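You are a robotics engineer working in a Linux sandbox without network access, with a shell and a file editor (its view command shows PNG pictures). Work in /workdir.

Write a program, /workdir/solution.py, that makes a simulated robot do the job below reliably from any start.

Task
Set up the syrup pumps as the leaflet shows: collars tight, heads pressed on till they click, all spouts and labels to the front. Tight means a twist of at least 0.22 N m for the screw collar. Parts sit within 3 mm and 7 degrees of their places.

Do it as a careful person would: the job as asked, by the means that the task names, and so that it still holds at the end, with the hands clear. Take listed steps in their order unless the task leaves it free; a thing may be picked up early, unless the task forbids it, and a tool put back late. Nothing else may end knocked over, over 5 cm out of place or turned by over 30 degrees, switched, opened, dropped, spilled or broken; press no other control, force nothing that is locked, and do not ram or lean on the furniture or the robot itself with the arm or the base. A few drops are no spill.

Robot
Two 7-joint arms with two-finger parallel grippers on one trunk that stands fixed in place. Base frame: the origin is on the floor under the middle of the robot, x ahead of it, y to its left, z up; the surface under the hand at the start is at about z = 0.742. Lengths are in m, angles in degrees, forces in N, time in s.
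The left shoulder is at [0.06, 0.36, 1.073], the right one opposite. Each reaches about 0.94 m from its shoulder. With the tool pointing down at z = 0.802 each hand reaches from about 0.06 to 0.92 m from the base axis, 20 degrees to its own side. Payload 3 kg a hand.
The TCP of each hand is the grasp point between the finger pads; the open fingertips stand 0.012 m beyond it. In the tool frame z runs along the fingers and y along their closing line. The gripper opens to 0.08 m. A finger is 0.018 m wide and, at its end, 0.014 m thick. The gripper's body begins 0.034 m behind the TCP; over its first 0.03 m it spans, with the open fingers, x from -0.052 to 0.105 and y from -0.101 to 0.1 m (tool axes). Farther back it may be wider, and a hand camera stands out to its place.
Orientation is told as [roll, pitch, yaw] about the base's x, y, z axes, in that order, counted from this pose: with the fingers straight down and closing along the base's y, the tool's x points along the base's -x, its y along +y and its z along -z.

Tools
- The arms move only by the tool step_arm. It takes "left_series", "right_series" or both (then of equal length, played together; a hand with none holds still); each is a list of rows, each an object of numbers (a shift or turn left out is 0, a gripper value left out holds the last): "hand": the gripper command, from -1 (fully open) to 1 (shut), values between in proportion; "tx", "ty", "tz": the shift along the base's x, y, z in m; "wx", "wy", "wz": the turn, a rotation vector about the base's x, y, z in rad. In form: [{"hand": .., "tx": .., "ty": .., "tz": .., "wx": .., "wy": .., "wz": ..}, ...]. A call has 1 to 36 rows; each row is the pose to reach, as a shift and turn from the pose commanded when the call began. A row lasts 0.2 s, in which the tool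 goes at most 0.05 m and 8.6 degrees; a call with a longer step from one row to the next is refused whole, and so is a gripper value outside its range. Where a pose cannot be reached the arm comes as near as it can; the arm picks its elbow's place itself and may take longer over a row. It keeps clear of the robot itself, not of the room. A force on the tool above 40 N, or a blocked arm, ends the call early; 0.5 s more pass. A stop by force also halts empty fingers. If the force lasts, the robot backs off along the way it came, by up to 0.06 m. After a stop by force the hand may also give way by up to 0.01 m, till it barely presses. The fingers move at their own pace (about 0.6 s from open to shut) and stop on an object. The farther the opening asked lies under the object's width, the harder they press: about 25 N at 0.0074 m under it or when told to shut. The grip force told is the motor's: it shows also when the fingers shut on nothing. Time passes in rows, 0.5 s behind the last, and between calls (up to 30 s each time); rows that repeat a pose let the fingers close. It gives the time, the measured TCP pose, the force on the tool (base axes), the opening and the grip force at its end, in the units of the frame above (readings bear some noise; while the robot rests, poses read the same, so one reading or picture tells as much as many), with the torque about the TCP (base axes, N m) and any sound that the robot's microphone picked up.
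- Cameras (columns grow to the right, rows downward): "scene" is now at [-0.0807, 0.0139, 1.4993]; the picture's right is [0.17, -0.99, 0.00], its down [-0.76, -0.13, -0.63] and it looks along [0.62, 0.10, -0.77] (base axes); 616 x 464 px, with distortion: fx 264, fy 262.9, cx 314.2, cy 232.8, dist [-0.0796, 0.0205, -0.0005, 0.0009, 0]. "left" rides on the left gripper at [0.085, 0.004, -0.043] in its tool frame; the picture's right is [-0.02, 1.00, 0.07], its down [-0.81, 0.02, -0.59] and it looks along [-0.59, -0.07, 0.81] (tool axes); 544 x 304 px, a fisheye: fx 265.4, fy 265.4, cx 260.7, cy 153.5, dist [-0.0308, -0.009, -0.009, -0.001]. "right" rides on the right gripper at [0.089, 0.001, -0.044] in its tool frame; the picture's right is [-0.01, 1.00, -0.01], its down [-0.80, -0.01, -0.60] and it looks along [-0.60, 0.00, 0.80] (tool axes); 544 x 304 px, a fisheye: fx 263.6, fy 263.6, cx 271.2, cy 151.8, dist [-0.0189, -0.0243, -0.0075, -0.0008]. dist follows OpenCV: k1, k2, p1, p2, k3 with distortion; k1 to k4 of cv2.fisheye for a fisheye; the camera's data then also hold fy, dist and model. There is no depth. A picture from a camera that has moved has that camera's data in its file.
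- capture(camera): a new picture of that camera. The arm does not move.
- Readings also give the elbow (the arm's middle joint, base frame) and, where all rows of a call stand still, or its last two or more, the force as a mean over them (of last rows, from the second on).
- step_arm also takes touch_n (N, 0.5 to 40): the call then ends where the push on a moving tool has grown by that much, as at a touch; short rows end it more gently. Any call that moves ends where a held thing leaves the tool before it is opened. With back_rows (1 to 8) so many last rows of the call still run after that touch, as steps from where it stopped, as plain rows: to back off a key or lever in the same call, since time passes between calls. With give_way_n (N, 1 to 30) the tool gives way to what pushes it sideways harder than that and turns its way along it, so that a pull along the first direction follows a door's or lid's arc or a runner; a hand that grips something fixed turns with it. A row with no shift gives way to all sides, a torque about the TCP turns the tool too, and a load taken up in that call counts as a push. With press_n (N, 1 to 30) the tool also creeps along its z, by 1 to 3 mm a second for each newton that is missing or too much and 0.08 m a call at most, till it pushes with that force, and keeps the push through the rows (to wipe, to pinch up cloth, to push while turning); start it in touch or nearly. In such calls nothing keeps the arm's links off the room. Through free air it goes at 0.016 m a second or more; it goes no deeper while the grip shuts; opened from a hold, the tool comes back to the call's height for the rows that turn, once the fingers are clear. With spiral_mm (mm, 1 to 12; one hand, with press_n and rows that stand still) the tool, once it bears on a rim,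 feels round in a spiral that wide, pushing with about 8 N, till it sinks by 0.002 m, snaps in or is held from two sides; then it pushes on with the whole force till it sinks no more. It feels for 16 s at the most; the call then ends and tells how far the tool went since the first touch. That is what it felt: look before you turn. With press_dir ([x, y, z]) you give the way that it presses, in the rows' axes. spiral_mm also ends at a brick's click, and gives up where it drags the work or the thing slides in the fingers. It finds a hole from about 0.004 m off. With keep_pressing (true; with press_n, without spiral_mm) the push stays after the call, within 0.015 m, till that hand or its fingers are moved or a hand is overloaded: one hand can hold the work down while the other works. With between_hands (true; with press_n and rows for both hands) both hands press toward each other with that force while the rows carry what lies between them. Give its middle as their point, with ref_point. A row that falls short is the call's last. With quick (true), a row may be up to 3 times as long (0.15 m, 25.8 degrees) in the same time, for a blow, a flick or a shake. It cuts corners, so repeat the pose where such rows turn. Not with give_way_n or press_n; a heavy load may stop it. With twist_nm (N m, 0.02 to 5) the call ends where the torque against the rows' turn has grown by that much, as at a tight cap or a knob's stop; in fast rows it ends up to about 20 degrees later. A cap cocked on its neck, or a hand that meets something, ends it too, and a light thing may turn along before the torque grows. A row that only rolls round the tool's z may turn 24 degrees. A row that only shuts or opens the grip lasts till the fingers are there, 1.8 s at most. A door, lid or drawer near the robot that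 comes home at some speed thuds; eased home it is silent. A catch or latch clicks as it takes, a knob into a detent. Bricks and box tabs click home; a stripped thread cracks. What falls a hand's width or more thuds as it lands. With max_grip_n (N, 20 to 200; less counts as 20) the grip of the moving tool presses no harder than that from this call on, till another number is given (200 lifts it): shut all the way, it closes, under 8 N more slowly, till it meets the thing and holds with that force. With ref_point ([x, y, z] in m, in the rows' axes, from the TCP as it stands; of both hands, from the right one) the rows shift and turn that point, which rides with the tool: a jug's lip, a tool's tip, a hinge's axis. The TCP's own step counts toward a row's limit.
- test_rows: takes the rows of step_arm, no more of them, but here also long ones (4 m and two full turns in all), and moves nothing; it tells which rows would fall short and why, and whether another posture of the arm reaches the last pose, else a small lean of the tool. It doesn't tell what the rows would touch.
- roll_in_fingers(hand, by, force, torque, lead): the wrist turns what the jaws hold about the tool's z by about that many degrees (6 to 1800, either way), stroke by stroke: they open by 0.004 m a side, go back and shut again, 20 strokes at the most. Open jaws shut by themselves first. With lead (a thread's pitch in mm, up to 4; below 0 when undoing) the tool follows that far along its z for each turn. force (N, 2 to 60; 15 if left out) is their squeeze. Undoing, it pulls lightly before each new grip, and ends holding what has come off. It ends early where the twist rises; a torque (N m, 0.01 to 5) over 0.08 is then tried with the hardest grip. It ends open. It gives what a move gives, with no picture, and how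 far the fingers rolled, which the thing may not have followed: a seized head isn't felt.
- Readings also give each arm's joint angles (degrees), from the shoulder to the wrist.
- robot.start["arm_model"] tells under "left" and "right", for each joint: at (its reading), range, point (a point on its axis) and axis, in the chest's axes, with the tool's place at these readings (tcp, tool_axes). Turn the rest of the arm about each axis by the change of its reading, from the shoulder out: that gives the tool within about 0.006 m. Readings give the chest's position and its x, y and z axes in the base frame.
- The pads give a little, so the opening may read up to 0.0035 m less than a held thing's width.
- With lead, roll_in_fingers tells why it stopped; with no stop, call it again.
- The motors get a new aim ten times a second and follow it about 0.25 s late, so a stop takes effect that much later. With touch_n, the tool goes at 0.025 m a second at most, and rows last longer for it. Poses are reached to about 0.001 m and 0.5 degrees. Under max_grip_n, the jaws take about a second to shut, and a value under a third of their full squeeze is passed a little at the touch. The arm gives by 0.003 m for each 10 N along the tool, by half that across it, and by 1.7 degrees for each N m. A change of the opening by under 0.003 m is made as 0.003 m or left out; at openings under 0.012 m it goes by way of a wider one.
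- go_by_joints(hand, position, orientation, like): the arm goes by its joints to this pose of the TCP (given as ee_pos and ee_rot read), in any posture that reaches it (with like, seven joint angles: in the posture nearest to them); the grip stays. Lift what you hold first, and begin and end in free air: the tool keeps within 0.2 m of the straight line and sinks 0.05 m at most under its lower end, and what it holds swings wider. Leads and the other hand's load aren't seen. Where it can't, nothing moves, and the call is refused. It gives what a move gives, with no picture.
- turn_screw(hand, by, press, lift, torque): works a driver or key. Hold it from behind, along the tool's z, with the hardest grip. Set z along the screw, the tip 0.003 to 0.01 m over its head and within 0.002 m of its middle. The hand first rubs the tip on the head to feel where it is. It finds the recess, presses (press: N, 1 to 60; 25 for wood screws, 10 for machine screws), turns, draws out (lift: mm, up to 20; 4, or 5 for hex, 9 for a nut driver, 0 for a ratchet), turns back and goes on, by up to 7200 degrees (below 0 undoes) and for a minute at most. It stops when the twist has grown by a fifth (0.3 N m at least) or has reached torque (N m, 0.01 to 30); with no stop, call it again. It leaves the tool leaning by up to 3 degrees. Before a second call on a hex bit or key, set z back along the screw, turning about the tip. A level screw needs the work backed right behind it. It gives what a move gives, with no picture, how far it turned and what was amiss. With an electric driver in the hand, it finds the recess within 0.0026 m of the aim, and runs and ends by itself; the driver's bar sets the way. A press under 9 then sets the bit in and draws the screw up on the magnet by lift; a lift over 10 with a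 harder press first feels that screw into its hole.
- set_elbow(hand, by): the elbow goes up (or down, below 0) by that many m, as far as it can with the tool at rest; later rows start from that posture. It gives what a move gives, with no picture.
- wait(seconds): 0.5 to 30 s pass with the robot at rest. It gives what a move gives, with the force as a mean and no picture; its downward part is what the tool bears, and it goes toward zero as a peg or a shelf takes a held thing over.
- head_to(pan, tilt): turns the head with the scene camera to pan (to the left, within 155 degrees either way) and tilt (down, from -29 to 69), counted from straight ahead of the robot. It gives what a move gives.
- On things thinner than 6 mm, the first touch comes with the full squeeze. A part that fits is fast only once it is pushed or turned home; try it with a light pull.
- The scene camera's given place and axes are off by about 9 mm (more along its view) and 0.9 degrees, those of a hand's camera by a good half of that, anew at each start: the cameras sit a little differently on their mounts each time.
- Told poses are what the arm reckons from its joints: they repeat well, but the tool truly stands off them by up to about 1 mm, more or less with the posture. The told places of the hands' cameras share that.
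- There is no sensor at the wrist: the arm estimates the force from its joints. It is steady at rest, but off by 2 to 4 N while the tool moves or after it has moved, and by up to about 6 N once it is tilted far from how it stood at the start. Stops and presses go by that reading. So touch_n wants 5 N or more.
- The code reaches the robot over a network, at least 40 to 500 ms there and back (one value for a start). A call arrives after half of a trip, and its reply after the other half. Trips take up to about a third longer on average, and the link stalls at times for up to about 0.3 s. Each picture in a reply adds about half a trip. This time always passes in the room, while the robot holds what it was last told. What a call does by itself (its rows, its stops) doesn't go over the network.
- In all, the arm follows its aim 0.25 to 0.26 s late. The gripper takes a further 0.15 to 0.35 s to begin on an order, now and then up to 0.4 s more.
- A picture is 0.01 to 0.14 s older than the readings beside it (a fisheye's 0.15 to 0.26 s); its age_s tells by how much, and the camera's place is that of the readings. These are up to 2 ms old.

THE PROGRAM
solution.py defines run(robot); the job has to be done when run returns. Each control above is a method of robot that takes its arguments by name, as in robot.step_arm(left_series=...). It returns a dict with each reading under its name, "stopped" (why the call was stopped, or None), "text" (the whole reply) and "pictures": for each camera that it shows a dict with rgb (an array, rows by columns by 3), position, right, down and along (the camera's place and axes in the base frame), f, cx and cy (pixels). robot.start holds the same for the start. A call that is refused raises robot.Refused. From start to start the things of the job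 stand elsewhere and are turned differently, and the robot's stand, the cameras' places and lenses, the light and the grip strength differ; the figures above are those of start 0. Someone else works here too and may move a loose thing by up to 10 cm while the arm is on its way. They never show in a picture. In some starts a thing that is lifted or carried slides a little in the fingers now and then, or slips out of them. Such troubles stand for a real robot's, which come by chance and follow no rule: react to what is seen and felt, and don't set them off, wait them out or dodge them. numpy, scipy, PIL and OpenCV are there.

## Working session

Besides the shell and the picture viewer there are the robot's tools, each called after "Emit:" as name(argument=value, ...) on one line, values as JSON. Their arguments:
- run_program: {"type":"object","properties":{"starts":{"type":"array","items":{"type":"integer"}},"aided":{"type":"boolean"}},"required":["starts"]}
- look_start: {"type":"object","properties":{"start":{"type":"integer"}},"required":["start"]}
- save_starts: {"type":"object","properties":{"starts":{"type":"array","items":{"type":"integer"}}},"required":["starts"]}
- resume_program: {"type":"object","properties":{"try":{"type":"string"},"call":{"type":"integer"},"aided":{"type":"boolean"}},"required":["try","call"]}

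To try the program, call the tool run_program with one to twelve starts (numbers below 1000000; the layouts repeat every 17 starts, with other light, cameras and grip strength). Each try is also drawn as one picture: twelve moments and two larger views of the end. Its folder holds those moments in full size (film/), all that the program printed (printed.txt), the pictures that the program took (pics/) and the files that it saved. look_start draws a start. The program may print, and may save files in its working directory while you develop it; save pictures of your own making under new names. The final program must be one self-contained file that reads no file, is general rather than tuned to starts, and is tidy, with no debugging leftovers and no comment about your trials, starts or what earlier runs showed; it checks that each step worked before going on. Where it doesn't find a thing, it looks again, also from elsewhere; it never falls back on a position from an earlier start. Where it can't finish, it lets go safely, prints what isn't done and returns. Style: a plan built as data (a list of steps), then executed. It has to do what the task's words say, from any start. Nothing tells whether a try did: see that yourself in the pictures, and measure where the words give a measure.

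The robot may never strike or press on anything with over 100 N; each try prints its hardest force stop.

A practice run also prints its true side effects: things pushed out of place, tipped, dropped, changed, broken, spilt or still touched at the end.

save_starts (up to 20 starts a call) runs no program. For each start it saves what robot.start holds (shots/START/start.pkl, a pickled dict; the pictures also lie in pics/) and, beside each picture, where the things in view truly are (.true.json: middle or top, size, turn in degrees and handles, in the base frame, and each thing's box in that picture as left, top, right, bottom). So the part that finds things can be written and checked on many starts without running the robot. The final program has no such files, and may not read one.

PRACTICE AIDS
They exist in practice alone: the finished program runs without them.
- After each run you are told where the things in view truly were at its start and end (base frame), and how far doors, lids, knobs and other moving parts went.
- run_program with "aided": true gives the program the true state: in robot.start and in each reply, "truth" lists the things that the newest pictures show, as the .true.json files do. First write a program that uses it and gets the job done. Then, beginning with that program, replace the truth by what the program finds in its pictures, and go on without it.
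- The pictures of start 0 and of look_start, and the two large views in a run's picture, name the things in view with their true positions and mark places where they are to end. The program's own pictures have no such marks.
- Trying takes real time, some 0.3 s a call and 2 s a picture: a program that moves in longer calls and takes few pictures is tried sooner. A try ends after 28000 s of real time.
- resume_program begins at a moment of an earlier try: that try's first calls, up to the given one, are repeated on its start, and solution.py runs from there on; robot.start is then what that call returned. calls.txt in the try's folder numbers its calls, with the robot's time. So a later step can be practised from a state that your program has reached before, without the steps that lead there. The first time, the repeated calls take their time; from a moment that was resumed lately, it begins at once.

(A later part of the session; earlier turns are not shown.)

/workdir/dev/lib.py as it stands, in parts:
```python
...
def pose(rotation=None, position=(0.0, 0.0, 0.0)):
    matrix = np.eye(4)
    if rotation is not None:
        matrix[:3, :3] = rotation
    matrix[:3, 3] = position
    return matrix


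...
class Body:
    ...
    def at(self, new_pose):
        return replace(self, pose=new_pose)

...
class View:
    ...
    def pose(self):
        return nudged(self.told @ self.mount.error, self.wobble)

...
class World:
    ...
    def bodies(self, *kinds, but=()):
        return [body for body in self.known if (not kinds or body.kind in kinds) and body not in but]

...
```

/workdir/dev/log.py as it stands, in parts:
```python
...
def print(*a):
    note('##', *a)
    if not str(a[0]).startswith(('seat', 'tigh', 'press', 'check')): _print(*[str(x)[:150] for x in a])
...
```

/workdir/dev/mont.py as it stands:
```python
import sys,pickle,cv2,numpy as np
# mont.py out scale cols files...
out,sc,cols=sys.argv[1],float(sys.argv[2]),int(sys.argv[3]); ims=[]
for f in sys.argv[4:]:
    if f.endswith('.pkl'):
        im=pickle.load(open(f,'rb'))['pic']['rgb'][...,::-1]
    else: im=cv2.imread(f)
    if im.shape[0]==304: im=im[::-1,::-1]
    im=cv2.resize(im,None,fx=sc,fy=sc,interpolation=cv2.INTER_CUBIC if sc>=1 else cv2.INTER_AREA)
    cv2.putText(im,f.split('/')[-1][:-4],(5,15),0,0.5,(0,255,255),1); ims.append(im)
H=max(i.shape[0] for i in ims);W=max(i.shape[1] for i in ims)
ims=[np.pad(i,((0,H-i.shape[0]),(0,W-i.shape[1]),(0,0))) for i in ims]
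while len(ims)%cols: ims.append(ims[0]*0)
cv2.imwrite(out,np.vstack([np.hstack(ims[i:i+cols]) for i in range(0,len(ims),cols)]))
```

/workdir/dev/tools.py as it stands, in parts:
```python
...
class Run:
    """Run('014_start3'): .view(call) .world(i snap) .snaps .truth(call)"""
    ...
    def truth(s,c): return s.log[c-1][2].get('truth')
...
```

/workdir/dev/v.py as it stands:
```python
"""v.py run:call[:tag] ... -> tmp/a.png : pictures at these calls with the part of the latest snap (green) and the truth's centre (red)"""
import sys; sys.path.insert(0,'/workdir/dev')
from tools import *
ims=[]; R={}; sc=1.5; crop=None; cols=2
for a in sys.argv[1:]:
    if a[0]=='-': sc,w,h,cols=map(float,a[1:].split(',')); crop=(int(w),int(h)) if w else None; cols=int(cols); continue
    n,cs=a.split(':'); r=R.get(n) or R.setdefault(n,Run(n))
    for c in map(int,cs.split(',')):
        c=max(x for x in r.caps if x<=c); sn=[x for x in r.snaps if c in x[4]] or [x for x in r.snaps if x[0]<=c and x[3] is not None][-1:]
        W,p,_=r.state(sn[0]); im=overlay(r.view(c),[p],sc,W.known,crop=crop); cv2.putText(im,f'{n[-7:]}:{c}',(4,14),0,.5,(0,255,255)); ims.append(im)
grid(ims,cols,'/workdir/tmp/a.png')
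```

```bash
cd /workdir && cat > dev/C <<'E'
#!/bin/bash
# dev/C run a b : raw calls
/workdir/dev/p <<P
r=Run('$1')
for c in range($2,$3+1):
    n,k,d=r.log[c-1]; h=k.get('hand') or k.get('camera') or ('left' if 'left_series' in k else 'right'); S=k.get(h+'_series')
    print(c,n[:4],h[0],d['t'],np.round(d[h+'_ee_pos'],3),np.round(d[h+'_ee_rot']).astype(int),'w',d[h+'_width'],d[h+'_wrist_force'],k.get('touch_n',''),(len(S),[round(S[-1].get(x,0),3) for x in('tx','ty','tz')]) if S else '',d['text'][:${4:-60}].replace('\n','|'))
P
E
chmod +x dev/C; dev/C 021_start16 219 233 260; python3 dev/v.py -1,0,0,3 021_start16:223,233,237,242,252,341
```

```text
219 step l 505.4 [0.444 0.364 0.826] [  0   0 -36] w 0.0679 [0.4, -1.0, 0.1] 9 (6, [0.0, -0.001, -0.053]) 
220 step l 507.3 [0.444 0.364 0.826] [  0   0 -36] w 0.0504 [1.1, -0.7, -0.3]  (2, [0.0, 0.0, 0.0]) 
221 step l 510.7 [0.444 0.364 0.971] [  0   0 -36] w 0.0506 [0.0, -1.7, -1.6]  (14, [0.0, 0.0, 0.145]) 
222 go_b l 512.4 [0.591 0.191 0.971] [  0   0 -91] w 0.0506 [0.4, -1.0, 0.1]   Traceback (most recent call last):
  File "/workdir/tmp/_s6740.py", line 5, in <module>
    print(c,n[:4],h[0],d['t'],np.round(d[h+'_ee_pos'],3),np.round(d[h+'_ee_rot']).astype(int),'w',d[h+'_width'],d[h+'_wrist_force'],k.get('touch_n',''),(len(S),[round(S[-1].get(x,0),3) for x in('tx','ty','tz')]) if S else '',d['text'][:260].replace('\n','|'))
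                       ~^^^^^
KeyError: 't'
```

View /workdir/tmp/a.png

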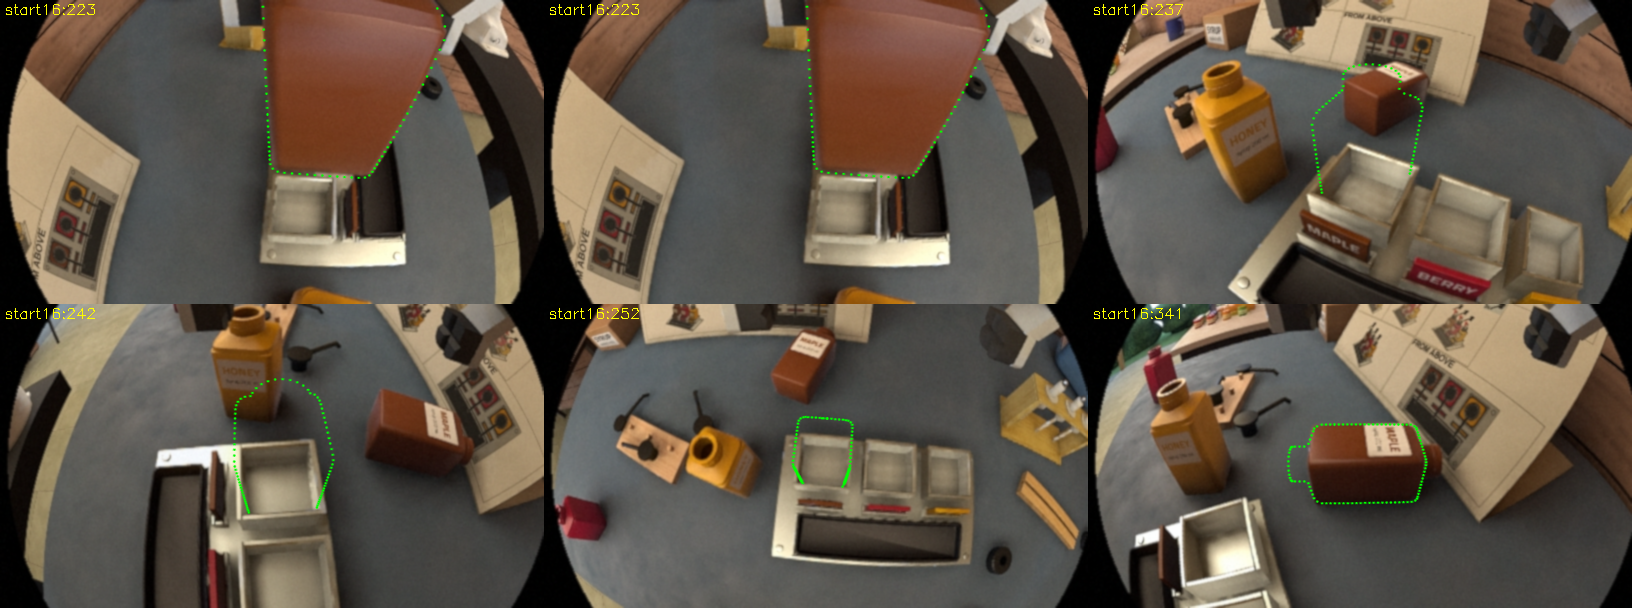

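```bash
cd /workdir && sed -i "s/d\['t'\]/d.get('t')/" dev/C; dev/C 021_start16 224 233 300; dev/p <<'E'
r=Run('021_start16')
for c in range(224,232): print(c,r.log[c-1][2]['left_ft_torque'],r.log[c-1][2].get('heard'))
print([t for t in r.truth(223) if 'maple b' in t['name']])
W,p,_=r.at(223); print(W.bodies('rack')[0].pose.round(4),W.scale,W.table)
E
```

```text
224 step l 517.6 [0.591 0.191 0.873] [  0   0 -91] w 0.0511 [0.4, -1.0, -0.9] 9 (10, [-0.0, 0.001, -0.098]) 
225 step l 518.5 [0.591 0.192 0.873] [  0   0 -91] w 0.0511 [-0.9, -1.5, -1.2] 9 (2, [0.0, 0.0, -0.0]) 
226 step l 520.5 [0.591 0.191 0.859] [  0   0 -91] w 0.0509 [0.4, -3.5, 0.4] 5.5 (15, [-0.0, -0.0, -0.044]) stopped in row 7 (left hand): the force on the tool changed by as much as was asked; the commanded pose now lies on the row's line, as far along as the tool got
227 step l 526.3 [0.593 0.19  0.832] [  0   1 -91] w 0.0509 [0.7, -1.2, 0.3]  (3, [0.0, 0.0, 0.0]) the left tool went since the first touch: [0.0016, -0.0003, -0.0269]|stopped in row 3 (left hand): it sank and bears again, or is held from two sides; the commanded pose is now the measured one
228 step l 527.7 [0.588 0.19  0.832] [  0   0 -92] w 0.0658 [-14.4, 0.7, 3.3]  (2, [0.0, 0.0, 0.0]) 
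229 step l 529.4 [0.593 0.19  0.885] [  0   0 -91] w 0.0689 [-0.2, -0.9, -1.4]  (6, [0.0, -0.0, 0.053]) 
230 step l 530.4 [0.588 0.19  0.884] [  0   0 -92] w 0.0689 [0.8, -1.0, -1.3]  (2, [-0.005, -0.0, -0.0]) 
231 step l 531.9 [0.587 0.19  0.907] [  0   0 -92] w 0.0689 [0.1, -1.1, -1.2]  (3, [-0.0, -0.0, 0.023]) 
232 go_b l 533.1 [0.567 0.166 0.911] [   0   16 -100] w 0.0689 [0.1, -0.2, -3.1]   
233 step l 534.2 [0.567 0.166 0.911] [   0   16 -100] w 0.0799 [0.2, -0.9, -2.0]  (2, [0.0, 0.0, 0.0]) 
224 [0.24, 0.14, -0.02] None
225 [0.33, 0.02, 0.01] None
226 [0.22, -0.01, -0.04] None
227 [0.1, 0.09, -0.07] None
228 [0.05, -0.08, -0.36] None
229 [0.21, 0.04, -0.03] None
230 [0.23, 0.21, 0.01] None
231 [0.35, 0.29, -0.03] None
[{'name': 'maple bottle', 'centre': [0.591, 0.19, 0.947], 'size': [0.051, 0.051, 0.107], 'yaw': -91.0, 'tilt': 1, 'foot_top_z': [0.893, 1.002]}]
[[ 0.9999  0.0155  0.      0.5517]
 [-0.0155  0.9999  0.      0.1154]
 [ 0.      0.      1.      0.7482]
 [ 0.      0.      0.      1.    ]] 0.8990679161030388 0.7481856504623977
```

```bash
cd /workdir && cat > solution.py <<'E'
def run(robot):
    def look():
        r = robot.capture(camera='left')
        print([(t['centre'], t['yaw'], t['tilt']) for t in r['truth'] if 'maple b' in t['name']], r.get('left_ee_pos'))
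    look()
    for w in (0.0689, 0.0689):
        r = robot.step_arm(left_series=[{'hand': 1 - 2 * w / .08}] * 2); print(r['left_ee_pos'], r['left_width'], r['left_wrist_force']); look()
E
sed -n 226,231p runs/021_start16/calls.txt | cut -c1-200
```

```text
226 520.5 s step_arm
227 526.3 s step_arm
228 527.7 s step_arm
229 529.4 s step_arm
230 530.4 s step_arm
231 531.9 s step_arm
```

Emit:
resume_program(try="021_start16", call=228, aided=true)

```text
start 16: the program ran to its end; ended at 530 s after 5 calls; force stops 0; side effects: ts bottle maple is still touched; ts bottle maple does not stay where it was left; picture: runs/022_start16/film.png
truly, at the start (base frame, m): drip trough middle [0.388, 0.145, 0.757], turned -96.0 degrees; maple plate middle [0.572, -0.138, 0.77], turned 59.0 degrees; maple bottle middle [0.444, 0.364, 0.802], turned -36.0 degrees; pump stem middle [0.691, -0.116, 0.824], turned 22.0 degrees; berry plate middle [0.535, -0.199, 0.77], turned 59.0 degrees; berry bottle middle [0.464, 0.569, 0.802], turned -129.0 degrees; pump stem middle [0.68, -0.168, 0.824], turned 68.0 degrees; honey plate middle [0.499, -0.26, 0.77], turned 59.0 degrees; honey bottle middle [0.576, 0.295, 0.802], turned -16.0 degrees; pump stem middle [0.669, -0.219, 0.824], turned 65.0 degrees; screw collar middle [0.381, -0.021, 0.758], turned -85.0 degrees; pump head middle [0.658, 0.514, 0.76], turned 54.0 degrees; screw collar middle [0.475, -0.061, 0.758], turned -115.0 degrees; pump head middle [0.593, 0.464, 0.773], turned 172.0 degrees; screw collar middle [0.474, -0.352, 0.758], turned -26.0 degrees; pump head middle [0.656, 0.367, 0.76], turned 121.0 degrees
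truly, at the end (base frame, m): drip trough middle [0.508, 0.115, 0.762], turned -91.0 degrees; maple plate middle [0.545, 0.189, 0.771], turned -91.0 degrees; maple bottle middle [0.594, 0.189, 0.809], turned -91.0 degrees; pump stem middle [0.691, -0.116, 0.824], turned 22.0 degrees; berry plate middle [0.544, 0.115, 0.771], turned -91.0 degrees; berry bottle middle [0.464, 0.569, 0.802], turned -129.0 degrees; pump stem middle [0.68, -0.168, 0.824], turned 68.0 degrees; honey plate middle [0.543, 0.039, 0.771], turned -91.0 degrees; honey bottle middle [0.576, 0.295, 0.802], turned -16.0 degrees; pump stem middle [0.669, -0.219, 0.824], turned 65.0 degrees; screw collar middle [0.381, -0.021, 0.758], turned -85.0 degrees; pump head middle [0.658, 0.514, 0.76], turned 54.0 degrees; screw collar middle [0.475, -0.061, 0.758], turned -115.0 degrees; pump head middle [0.593, 0.464, 0.773], turned 172.0 degrees; screw collar middle [0.474, -0.352, 0.758], turned -26.0 degrees; pump head middle [0.656, 0.367, 0.76], turned 121.0 degrees
[([0.594, 0.189, 0.809], -91.0, 3)] None
[0.5876, 0.1904, 0.8311] 0.0658 [-14.3, 0.7, 3.2]
[([0.594, 0.189, 0.809], -91.0, 3)] None
[0.5876, 0.1904, 0.8311] 0.0658 [-14.4, 0.7, 3.3]
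[([0.594, 0.189, 0.809], -91.0, 3)] None
```

```bash
cd /workdir && cat > solution.py <<'E'
def run(robot):
    def look():
        r = robot.capture(camera='left')
        print([(t['centre'], t['yaw'], t['tilt']) for t in r['truth'] if 'maple b' in t['name']])
    for w in (0.0, 0.0689, 0.08):
        r = robot.step_arm(left_series=[{'hand': 1 - 2 * w / .08}] * 2); print(w, r['left_ee_pos'], r['left_width'], r['left_wrist_force'], r['left_finger_force'], end=' '); look()
E
ls runs/022_start16/pics | head -3; python3 dev/mont.py tmp/a.png 1.3 2 $(ls runs/022_start16/pics/*left.png | tail -1) $(ls runs/022_start16/film/* | tail -1)
```

```text
266_left.json
266_left.png
268_left.json
```

Emit:
resume_program(try="021_start16", call=228, aided=true)

```text
start 16: the program ran to its end; ended at 533 s after 6 calls; force stops 0; side effects: ts bottle maple is still touched; ts bottle maple does not stay where it was left; picture: runs/023_start16/film.png
truly, at the start (base frame, m): drip trough middle [0.388, 0.145, 0.757], turned -96.0 degrees; maple plate middle [0.572, -0.138, 0.77], turned 59.0 degrees; maple bottle middle [0.444, 0.364, 0.802], turned -36.0 degrees; pump stem middle [0.691, -0.116, 0.824], turned 22.0 degrees; berry plate middle [0.535, -0.199, 0.77], turned 59.0 degrees; berry bottle middle [0.464, 0.569, 0.802], turned -129.0 degrees; pump stem middle [0.68, -0.168, 0.824], turned 68.0 degrees; honey plate middle [0.499, -0.26, 0.77], turned 59.0 degrees; honey bottle middle [0.576, 0.295, 0.802], turned -16.0 degrees; pump stem middle [0.669, -0.219, 0.824], turned 65.0 degrees; screw collar middle [0.381, -0.021, 0.758], turned -85.0 degrees; pump head middle [0.658, 0.514, 0.76], turned 54.0 degrees; screw collar middle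 [0.475, -0.061, 0.758], turned -115.0 degrees; pump head middle [0.593, 0.464, 0.773], turned 172.0 degrees; screw collar middle [0.474, -0.352, 0.758], turned -26.0 degrees; pump head middle [0.656, 0.367, 0.76], turned 121.0 degrees
truly, at the end (base frame, m): drip trough middle [0.508, 0.115, 0.762], turned -91.0 degrees; maple plate middle [0.545, 0.189, 0.771], turned -91.0 degrees; maple bottle middle [0.594, 0.189, 0.809], turned -91.0 degrees; pump stem middle [0.691, -0.116, 0.824], turned 22.0 degrees; berry plate middle [0.544, 0.115, 0.771], turned -91.0 degrees; berry bottle middle [0.464, 0.569, 0.802], turned -129.0 degrees; pump stem middle [0.68, -0.168, 0.824], turned 68.0 degrees; honey plate middle [0.543, 0.039, 0.771], turned -91.0 degrees; honey bottle middle [0.576, 0.295, 0.802], turned -16.0 degrees; pump stem middle [0.669, -0.219, 0.824], turned 65.0 degrees; screw collar middle [0.381, -0.021, 0.758], turned -85.0 degrees; pump head middle [0.658, 0.514, 0.76], turned 54.0 degrees; screw collar middle [0.475, -0.061, 0.758], turned -115.0 degrees; pump head middle [0.593, 0.464, 0.773], turned 172.0 degrees; screw collar middle [0.474, -0.352, 0.758], turned -26.0 degrees; pump head middle [0.656, 0.367, 0.76], turned 121.0 degrees
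0.0 [0.5926, 0.1901, 0.8314] 0.0509 [-0.5, -0.5, -1.2] 24.2 [([0.592, 0.189, 0.808], -90.0, 1)]
0.0689 [0.5877, 0.1902, 0.8313] 0.0658 [-14.6, 0.9, 3.5] 0.0 [([0.594, 0.189, 0.809], -91.0, 3)]
0.08 [0.582, 0.1902, 0.8312] 0.0768 [-11.4, 1.4, 2.9] 0.0 [([0.594, 0.189, 0.809], -91.0, 3)]
```

View /workdir/tmp/a.png

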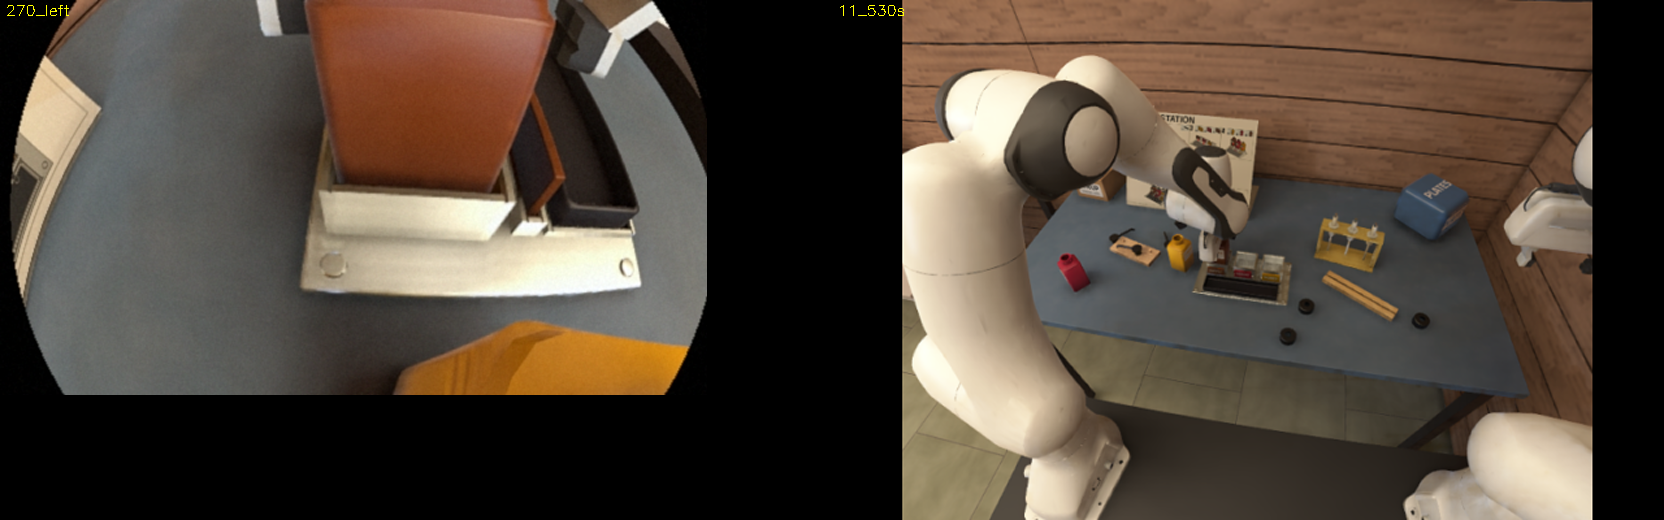

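```bash
cd /workdir && wc -l src/* && cat solution.py | head -60 && cat dev/build.sh
```

```text
   206 src/00_geometry.py
   117 src/10_models.py
    85 src/20_camera.py
    57 src/25_colour.py
   166 src/30_fit.py
    67 src/35_search.py
   323 src/40_world.py
   250 src/50_arm.py
   228 src/55_planning.py
   242 src/60_rig.py
   277 src/70_handling.py
   151 src/80_plan.py
  2169 total
def run(robot):
    def look():
        r = robot.capture(camera='left')
        print([(t['centre'], t['yaw'], t['tilt']) for t in r['truth'] if 'maple b' in t['name']])
    for w in (0.0, 0.0689, 0.08):
        r = robot.step_arm(left_series=[{'hand': 1 - 2 * w / .08}] * 2); print(w, r['left_ee_pos'], r['left_width'], r['left_wrist_force'], r['left_finger_force'], end=' '); look()
#!/bin/bash
# build.sh [extra files appended]  -> solution.py ; lib.py = sources only
cd /workdir; cat src/*.py > dev/lib.py; cat src/*.py "$@" > solution.py; python3 -m py_compile solution.py
```

```bash
cd /workdir && cat src/70_handling.py
```

```text
# ---------------------------------------------------------------------------------------------- handling

@dataclass(frozen=True)
class Seat:
    """How a kind of part sits on the thing under it. Lengths are in mm."""
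    base: str
    x: float
    z: float
    spins: tuple        # turns about the vertical that leave it right
    rim: float          # how far above the seat it can first meet something
    leeway: float       # up to this height above the seat it has gone in


ANY_SPIN = tuple(range(0, 360, 30))
SEATS = {
    "trough": Seat("rack", TRAY_X, FLOOR, (0, 180), 8, 2.7),
    "plate": Seat("rack", SLOT_X, FLOOR, (0,), 14, 4),
    "bottle": Seat("rack", POCKET_X, FLOOR, (0,), 33, 4),
    "stem": Seat("bottle", 0, 11, ANY_SPIN, 109, 4),
    "collar": Seat("stem", 0, 103, ANY_SPIN, 60, 12),
    "head": Seat("stem", 0, 144, (0,), 17, 8.5),
}
STEM_TOP, THREAD_PITCH, THREAD_TRAVEL, UPSIDE_DOWN_PROUD = 155.0, 3.0, 7.5, 14.5
PLACE_TOLERANCE, ANGLE_TOLERANCE, TIGHT = 3 * MM, 7.0, 0.22
SPIRAL_FORCE, CLICK_FORCE = 8, 30

# The offsets (mm) from which a part feels for its seat, one after the other.
OFFSETS = ((0, 0, 0), (0, 0, 0), (0, 3, 0), (0, -3, 0), (3, 0, 0), (-3, 0, 0))

# How far a load may be expected to lie off in the fingers, and how it may have slid (mm) and swung in them.
IN_HAND_SLACK = np.array([1 * MM, 0.1 * MM, 1 * MM, 0.003, 0.01, 0.003])
SLIDES = [(0, angle) for angle in (0, -8, 8, -17, 17, -30, 30)] + [(slide, 0) for slide in (7, 14, 21, 28)]


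class Hands:
    """Takes parts, seats them, screws and presses."""

    def __init__(self, rig):
        self.rig, self.world, self.planner = rig, rig.world, rig.planner
        self.origin = None      # where the latest part was taken

    def seat_pose(self, kind, base, bay):
        """Where the part belongs: upright on its base, and turned like the rack."""
        seat, rack = SEATS[kind], self.world.bodies("rack")[0]
        y = BAYS[bay] if base.kind == "rack" else 0.0
        point = base.to_base(np.array([seat.x, y, seat.z]) * MM)
        if base.kind == "stem":
            point[:2] = base.to_base(SEATS["head"].z * MM * Z)[:2]
        return pose(rack.pose[:3, :3], point)

    def sits(self, part, goal):
        """Whether the part is in its seat."""
        seat, offset = SEATS[part.kind], part.pose[:3, 3] - goal[:3, 3]
        if seat.spins == ANY_SPIN:
            offset = part.to_base(part.shape.high * Z) - part.at(goal).to_base(part.shape.high * Z)
            angle = angle_between(part.pose[:3, 2], Z)
        else:
            angle = min(gap_between(part.pose, goal @ turn(Z, spin))[1] for spin in seat.spins)
        return (np.linalg.norm(offset[:2]) < PLACE_TOLERANCE and -10 * MM < offset[2] < seat.leeway * MM
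                and angle < ANGLE_TOLERANCE)

    @staticmethod
    def standoff(part, tool):
        """The shift back along the tool that brings the fingertips clear of the part."""
        local = apply(inverse(tool), part.to_base(part.shape.cloud))
        return shift((local[np.abs(local[:, 0]) < 0.03, 2].min(initial=0.0) - (FINGERTIP + 12) * MM) * Z)

    @staticmethod
    def shut(part, arm, grip):
        """Shuts the fingers on the part, which they centre and square up."""
        arm.set_opening(0)
        if not grip.width * (0.6 if grip.rough else 1) - 4.5 * MM < arm.opening < grip.width + 2.5 * MM:
            raise Trouble(f"the fingers did not close on the {part.kind}")
        slip = (inverse(part.pose @ grip.tool) @ arm.pose)[:3, 3] * (1, 0, 1)
        arm.load, arm.grip = part, replace(grip, tool=grip.tool @ shift(slip))

    def take(self, part, arm, grip):
        """Takes the part, after a look from just above it that it is still there."""
        back = self.standoff(part, part.pose @ grip.tool) @ shift(-0.02 * grip.rough * Z)
        opening = self.planner.opening_for(part, part.pose @ grip.tool, grip.width)
        with self.planner.trying(part.pose @ grip.tool):
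            self.rig.travel(arm, part.pose @ grip.tool @ back, opening)
        if not self.world.confirm(part, [arm.picture()], least=CONFIRMED / 2):
            raise Trouble(f"the {part.kind} is no longer where it was")
        self.origin = part.pose
        with self.planner.trying(part.pose @ grip.tool):
            arm.creep(part.pose @ grip.tool)
            self.shut(part, arm, grip)
        if grip.rough:
            arm.move(arm.pose @ back)

    def hand_over(self, first, second):
        """Passes the load from the arm of the first leg to that of the second."""
        giver, taker, part = first.arm, second.arm, first.arm.load
        self.rig.travel(giver, first.place @ giver.grip.tool)
        self.measure_load(giver)
        giver.move(first.place @ giver.grip.tool)
        tool = part.pose @ second.grip.tool
        self.rig.travel(taker, tool @ shift(-0.08 * Z), second.grip.width + 4 * LEAST_GAP, alone=False)
        taker.creep(tool)
        self.shut(part, taker, second.grip)
        self.let_go(giver)
        giver.move(giver.pose @ shift(-0.05 * Z))

    def measure_load(self, arm, doubt=0.17):
        """Finds how the load lies in the fingers. It counts as slid or swung if that fits better by the doubt."""
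        part, view, tool, others = arm.load, arm.picture(), arm.pose, self.world.bodies(but=[arm.load])
        lever = np.eye(6)
        lever[:3, 3:] = np.cross(part.pose[:3, 3] - tool[:3, 3], np.eye(3))
        spread = lever @ np.kron(np.eye(2), tool[:3, :3]) * IN_HAND_SLACK
        if part.kind == "head" or arm.grip.rough:
            spread[:, [3, 5]] *= 10
        slack, held = spread @ spread.T, part.at(part.pose)
        merits = {held: fit(held, [view], others, slack, (5, 4, 4, 3, 3), stray=0.4 * MM) + doubt}
        downward = tool[2, 1] * tool[:3, 1] - Z
        for slide, angle in SLIDES:
            slid = part.at(shift(slide * MM * downward) @ tool @ turn(Y, angle) @ inverse(tool) @ part.pose)
            merit = fit(slid, [view], others, 9 * slack, (15, 11, 8, 6, 4, 3, 3), stray=0.4 * MM)
            merits[slid] = merit - gap_between(slid.pose, part.pose)[1] / 300
        part.pose = max(merits, key=merits.get).pose
        arm.grip = replace(arm.grip, tool=inverse(part.pose) @ tool)

    def lower(self, arm, goal):
        """Lowers the load till it sits at the goal, feeling round in a spiral where it bears on a rim."""
        part, seat = arm.load, SEATS[arm.load.kind]
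        deep_enough = goal[2, 3] + seat.leeway * MM * part.scale + arm.grip.drop / 1.5
        height = seat.rim * MM * part.scale + 12 * MM
        self.rig.cross(arm, shift(height * Z) @ goal @ arm.grip.tool)
        self.measure_load(arm)
        with self.planner.trying(goal @ arm.grip.tool):
            for offset in OFFSETS:
                seated = shift(np.multiply(offset, MM)) @ goal @ arm.grip.tool
                if clearance(shift(arm.grip.drop * Z) @ seated, arm.grip.width, self.world.cloud([part])) < -2 * MM:
                    raise Trouble(f"the {part.kind} has slid too far in the fingers")
                self.rig.descend(arm, shift(height * Z) @ seated)
                arm.creep(shift(height * Z) @ seated)
                if arm.feel(shift((arm.grip.drop or -2 * MM) * Z) @ seated) and part.pose[2, 3] > deep_enough:
                    arm.press_down(SPIRAL_FORCE, rows=3, spiral_mm=4)
                if part.pose[2, 3] < deep_enough:
                    return
                arm.move(shift(6 * MM * Z) @ arm.pose)
                self.measure_load(arm, doubt=0.04)
                height = part.pose[2, 3] - goal[2, 3]
            raise Trouble(f"the {part.kind} does not go into its seat")

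    def let_go(self, arm):
        """Opens the fingers and draws them back from the load."""
        part, arm.load = arm.load, None
        arm.set_opening(self.planner.opening_for(part, arm.pose, max(arm.opening, arm.grip.width)))
        arm.move(arm.pose @ self.standoff(part, arm.pose))

    def set_down(self, arm, place):
        """Lowers the load onto the table at the place and lets it go."""
        part = arm.load
        self.rig.cross(arm, place @ arm.grip.tool)
        self.measure_load(arm)
        self.rig.descend(arm, shift(25 * MM * Z) @ place @ arm.grip.tool)
        arm.feel(shift(-1.5 * MM * Z) @ place @ arm.grip.tool)
        self.let_go(arm)
        part.pose, part.steady = place, False

    def put_down(self, arm):
        """Puts the load back where it was taken or on a free place, or else on whatever is under it."""
        part, arm.grip = arm.load, replace(arm.grip, drop=0.0)
        places = [self.origin, *self.world.free_places(part)]
        costs = self.planner.costs(part, places, [arm.grip])[self.rig.arms.index(arm), :, 0]
        costs[0] += -2 if self.origin[2, 2] > 0.99 and not arm.grip.rough else np.inf
        with suppress(Trouble):
            if np.isinf(costs.min()):
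                self.rig.travel(arm, shift((places[1] - part.pose)[:3, 3] * (1, 1, 0)) @ arm.pose)
            elif costs.argmin():
                self.set_down(arm, places[costs.argmin()])
            else:
                self.lower(arm, self.origin)
                self.let_go(arm)
                part.pose = self.origin
        if arm.load is not None:
            arm.feel(shift((self.world.table - arm.pose[2, 3]) * Z) @ arm.pose)
            self.let_go(arm)

    def bring(self, part, goal):
        """Brings the part to its seat, or to where it can be taken in a better grip. A head is pressed on at once."""
        legs, seated = self.planner.legs(part, [goal @ turn(Z, spin) for spin in SEATS[part.kind].spins])
        self.take(part, legs[0].arm, legs[0].grip)
        if len(legs) > 1:
            self.hand_over(*legs)
        arm, place, clicks = legs[-1].arm, legs[-1].place, self.rig.link.clicks
        if not seated:
            self.set_down(arm, place)
            return
        self.lower(arm, place)
        if part.kind == "head":
            arm.press_down(CLICK_FORCE)
            part.fast, part.steady = self.rig.link.clicks > clicks, False
        self.let_go(arm)
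        if part.kind != "head" or part.fast:
            part.pose = pose(place[:3, :3], (*part.pose[:2, 3], place[2, 3]))

    @staticmethod
    def upright_tool(arm, point):
        """The pose straight down at the point that leaves the wrist in the middle of its range."""
        tools = [shift(point) @ turn(Z, yaw) @ DOWN for yaw in range(0, 360, 15)]
        return tools[np.argmin(np.abs(np.degrees(arm.kinematics.solve(tools)[0][:, 6]) - WRIST_MIDDLE))]

    def stand_over(self, point, opening):
        """Brings the TCP of the handier arm to the point, straight from above; returns that arm."""
        arm = max(self.rig.arms, key=lambda arm: arm.spare([self.upright_tool(arm, point)])[0])
        self.rig.travel(arm, self.upright_tool(arm, point), opening)
        return arm

    @staticmethod
    def run_down(arm, point):
        """Rolls the collar between the fingers till the twist rises, for five turns at most."""
        for _ in range(10):
            arm.move(pose(arm.pose[:3, :3], point + THREAD_PITCH * MM / 2 * Z))
            reply = arm.command("roll_in_fingers", hand=arm.side, by=180, force=15, torque=0.4, lead=THREAD_PITCH)
            if reply["stopped"]:
                return

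    @staticmethod
    def sound(arm, depth):
        """The height of what the fingertips meet within this depth under them."""
        tool = arm.aim
        touched, height = arm.feel(shift(-depth * Z) @ tool), arm.pose[2, 3] - FINGERTIP * MM - REBOUND
        arm.move(tool)
        if not touched:
            raise Trouble("the fingertips met nothing")
        return height

    @staticmethod
    def wind_up(arm):
        """Grips the collar and turns on till it is well tight or the fingers slip; returns the twist that it bore.

        The torque reading has an offset, which is taken in the same turn with the fingers open."""
        opening, idle, gripped = arm.opening, arm.roll(4, 1.5), []
        arm.set_opening(0)
        while len(gripped) < 6 or (len(gripped) < 16 and np.mean(gripped[-6:]) - np.mean(idle) < 2 * TIGHT):
            gripped += arm.roll(2, 3.5)
        arm.set_opening(opening)
        return np.convolve(gripped, np.ones(6) / 6, "valid").max() - np.mean(idle + arm.roll(4, 1.5))

    def tighten(self, collar, stem):
        """Runs the collar down its thread, feels that it is down, and winds it tight, with the palm over the stem."""
        point = stem.to_base(STEM_TOP * MM * Z) - (PALM - 2) * MM * Z
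        point[:2] = (point + collar.middle)[:2] / 2
        down = shift((*point[:2], self.seat_pose("collar", stem, 0)[2, 3] - THREAD_TRAVEL * MM * collar.scale))
        opening = 2 * collar.shape.high[0] * collar.scale + 12 * MM
        arm = self.stand_over(point + THREAD_PITCH * MM / 2 * Z, opening)
        self.run_down(arm, point)
        arm.move(self.upright_tool(arm, point + 28 * MM * Z))
        arm.set_opening(24 * MM)
        proud = self.sound(arm, 31 * MM) - collar.at(down).corners[:, 2].max()
        if proud > UPSIDE_DOWN_PROUD * MM * collar.scale:
            collar.pose = shift((proud + collar.shape.high[2] * collar.scale) * Z) @ down @ turn(X, 180)
        if proud > THREAD_PITCH * MM:
            raise Trouble("the collar's thread does not take")
        collar.pose, collar.fast, stem.fast = down, True, True
        arm.set_opening(opening)
        for margin in (0.05, 0.03, 0.01):
            arm.move(self.upright_tool(arm, point))
            if self.wind_up(arm) > TIGHT + margin:
                return
        raise Trouble("the collar does not come tight")

    def press(self, head):
        """Presses on the head with the shut fingertips; returns the height at which its top then stands."""
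        top = head.to_base(head.shape.high * Z) + FINGERTIP * MM * Z
        arm, clicks = self.stand_over(top + 12 * MM * Z, opening=0), self.rig.link.clicks
        tool = arm.aim
        if not arm.feel(shift(-22 * MM * Z) @ tool):
            raise Trouble("the head was not felt")
        arm.press_down(CLICK_FORCE)
        head.fast = self.rig.link.clicks > clicks
        arm.move(tool)
        return self.sound(arm, 25 * MM)
```

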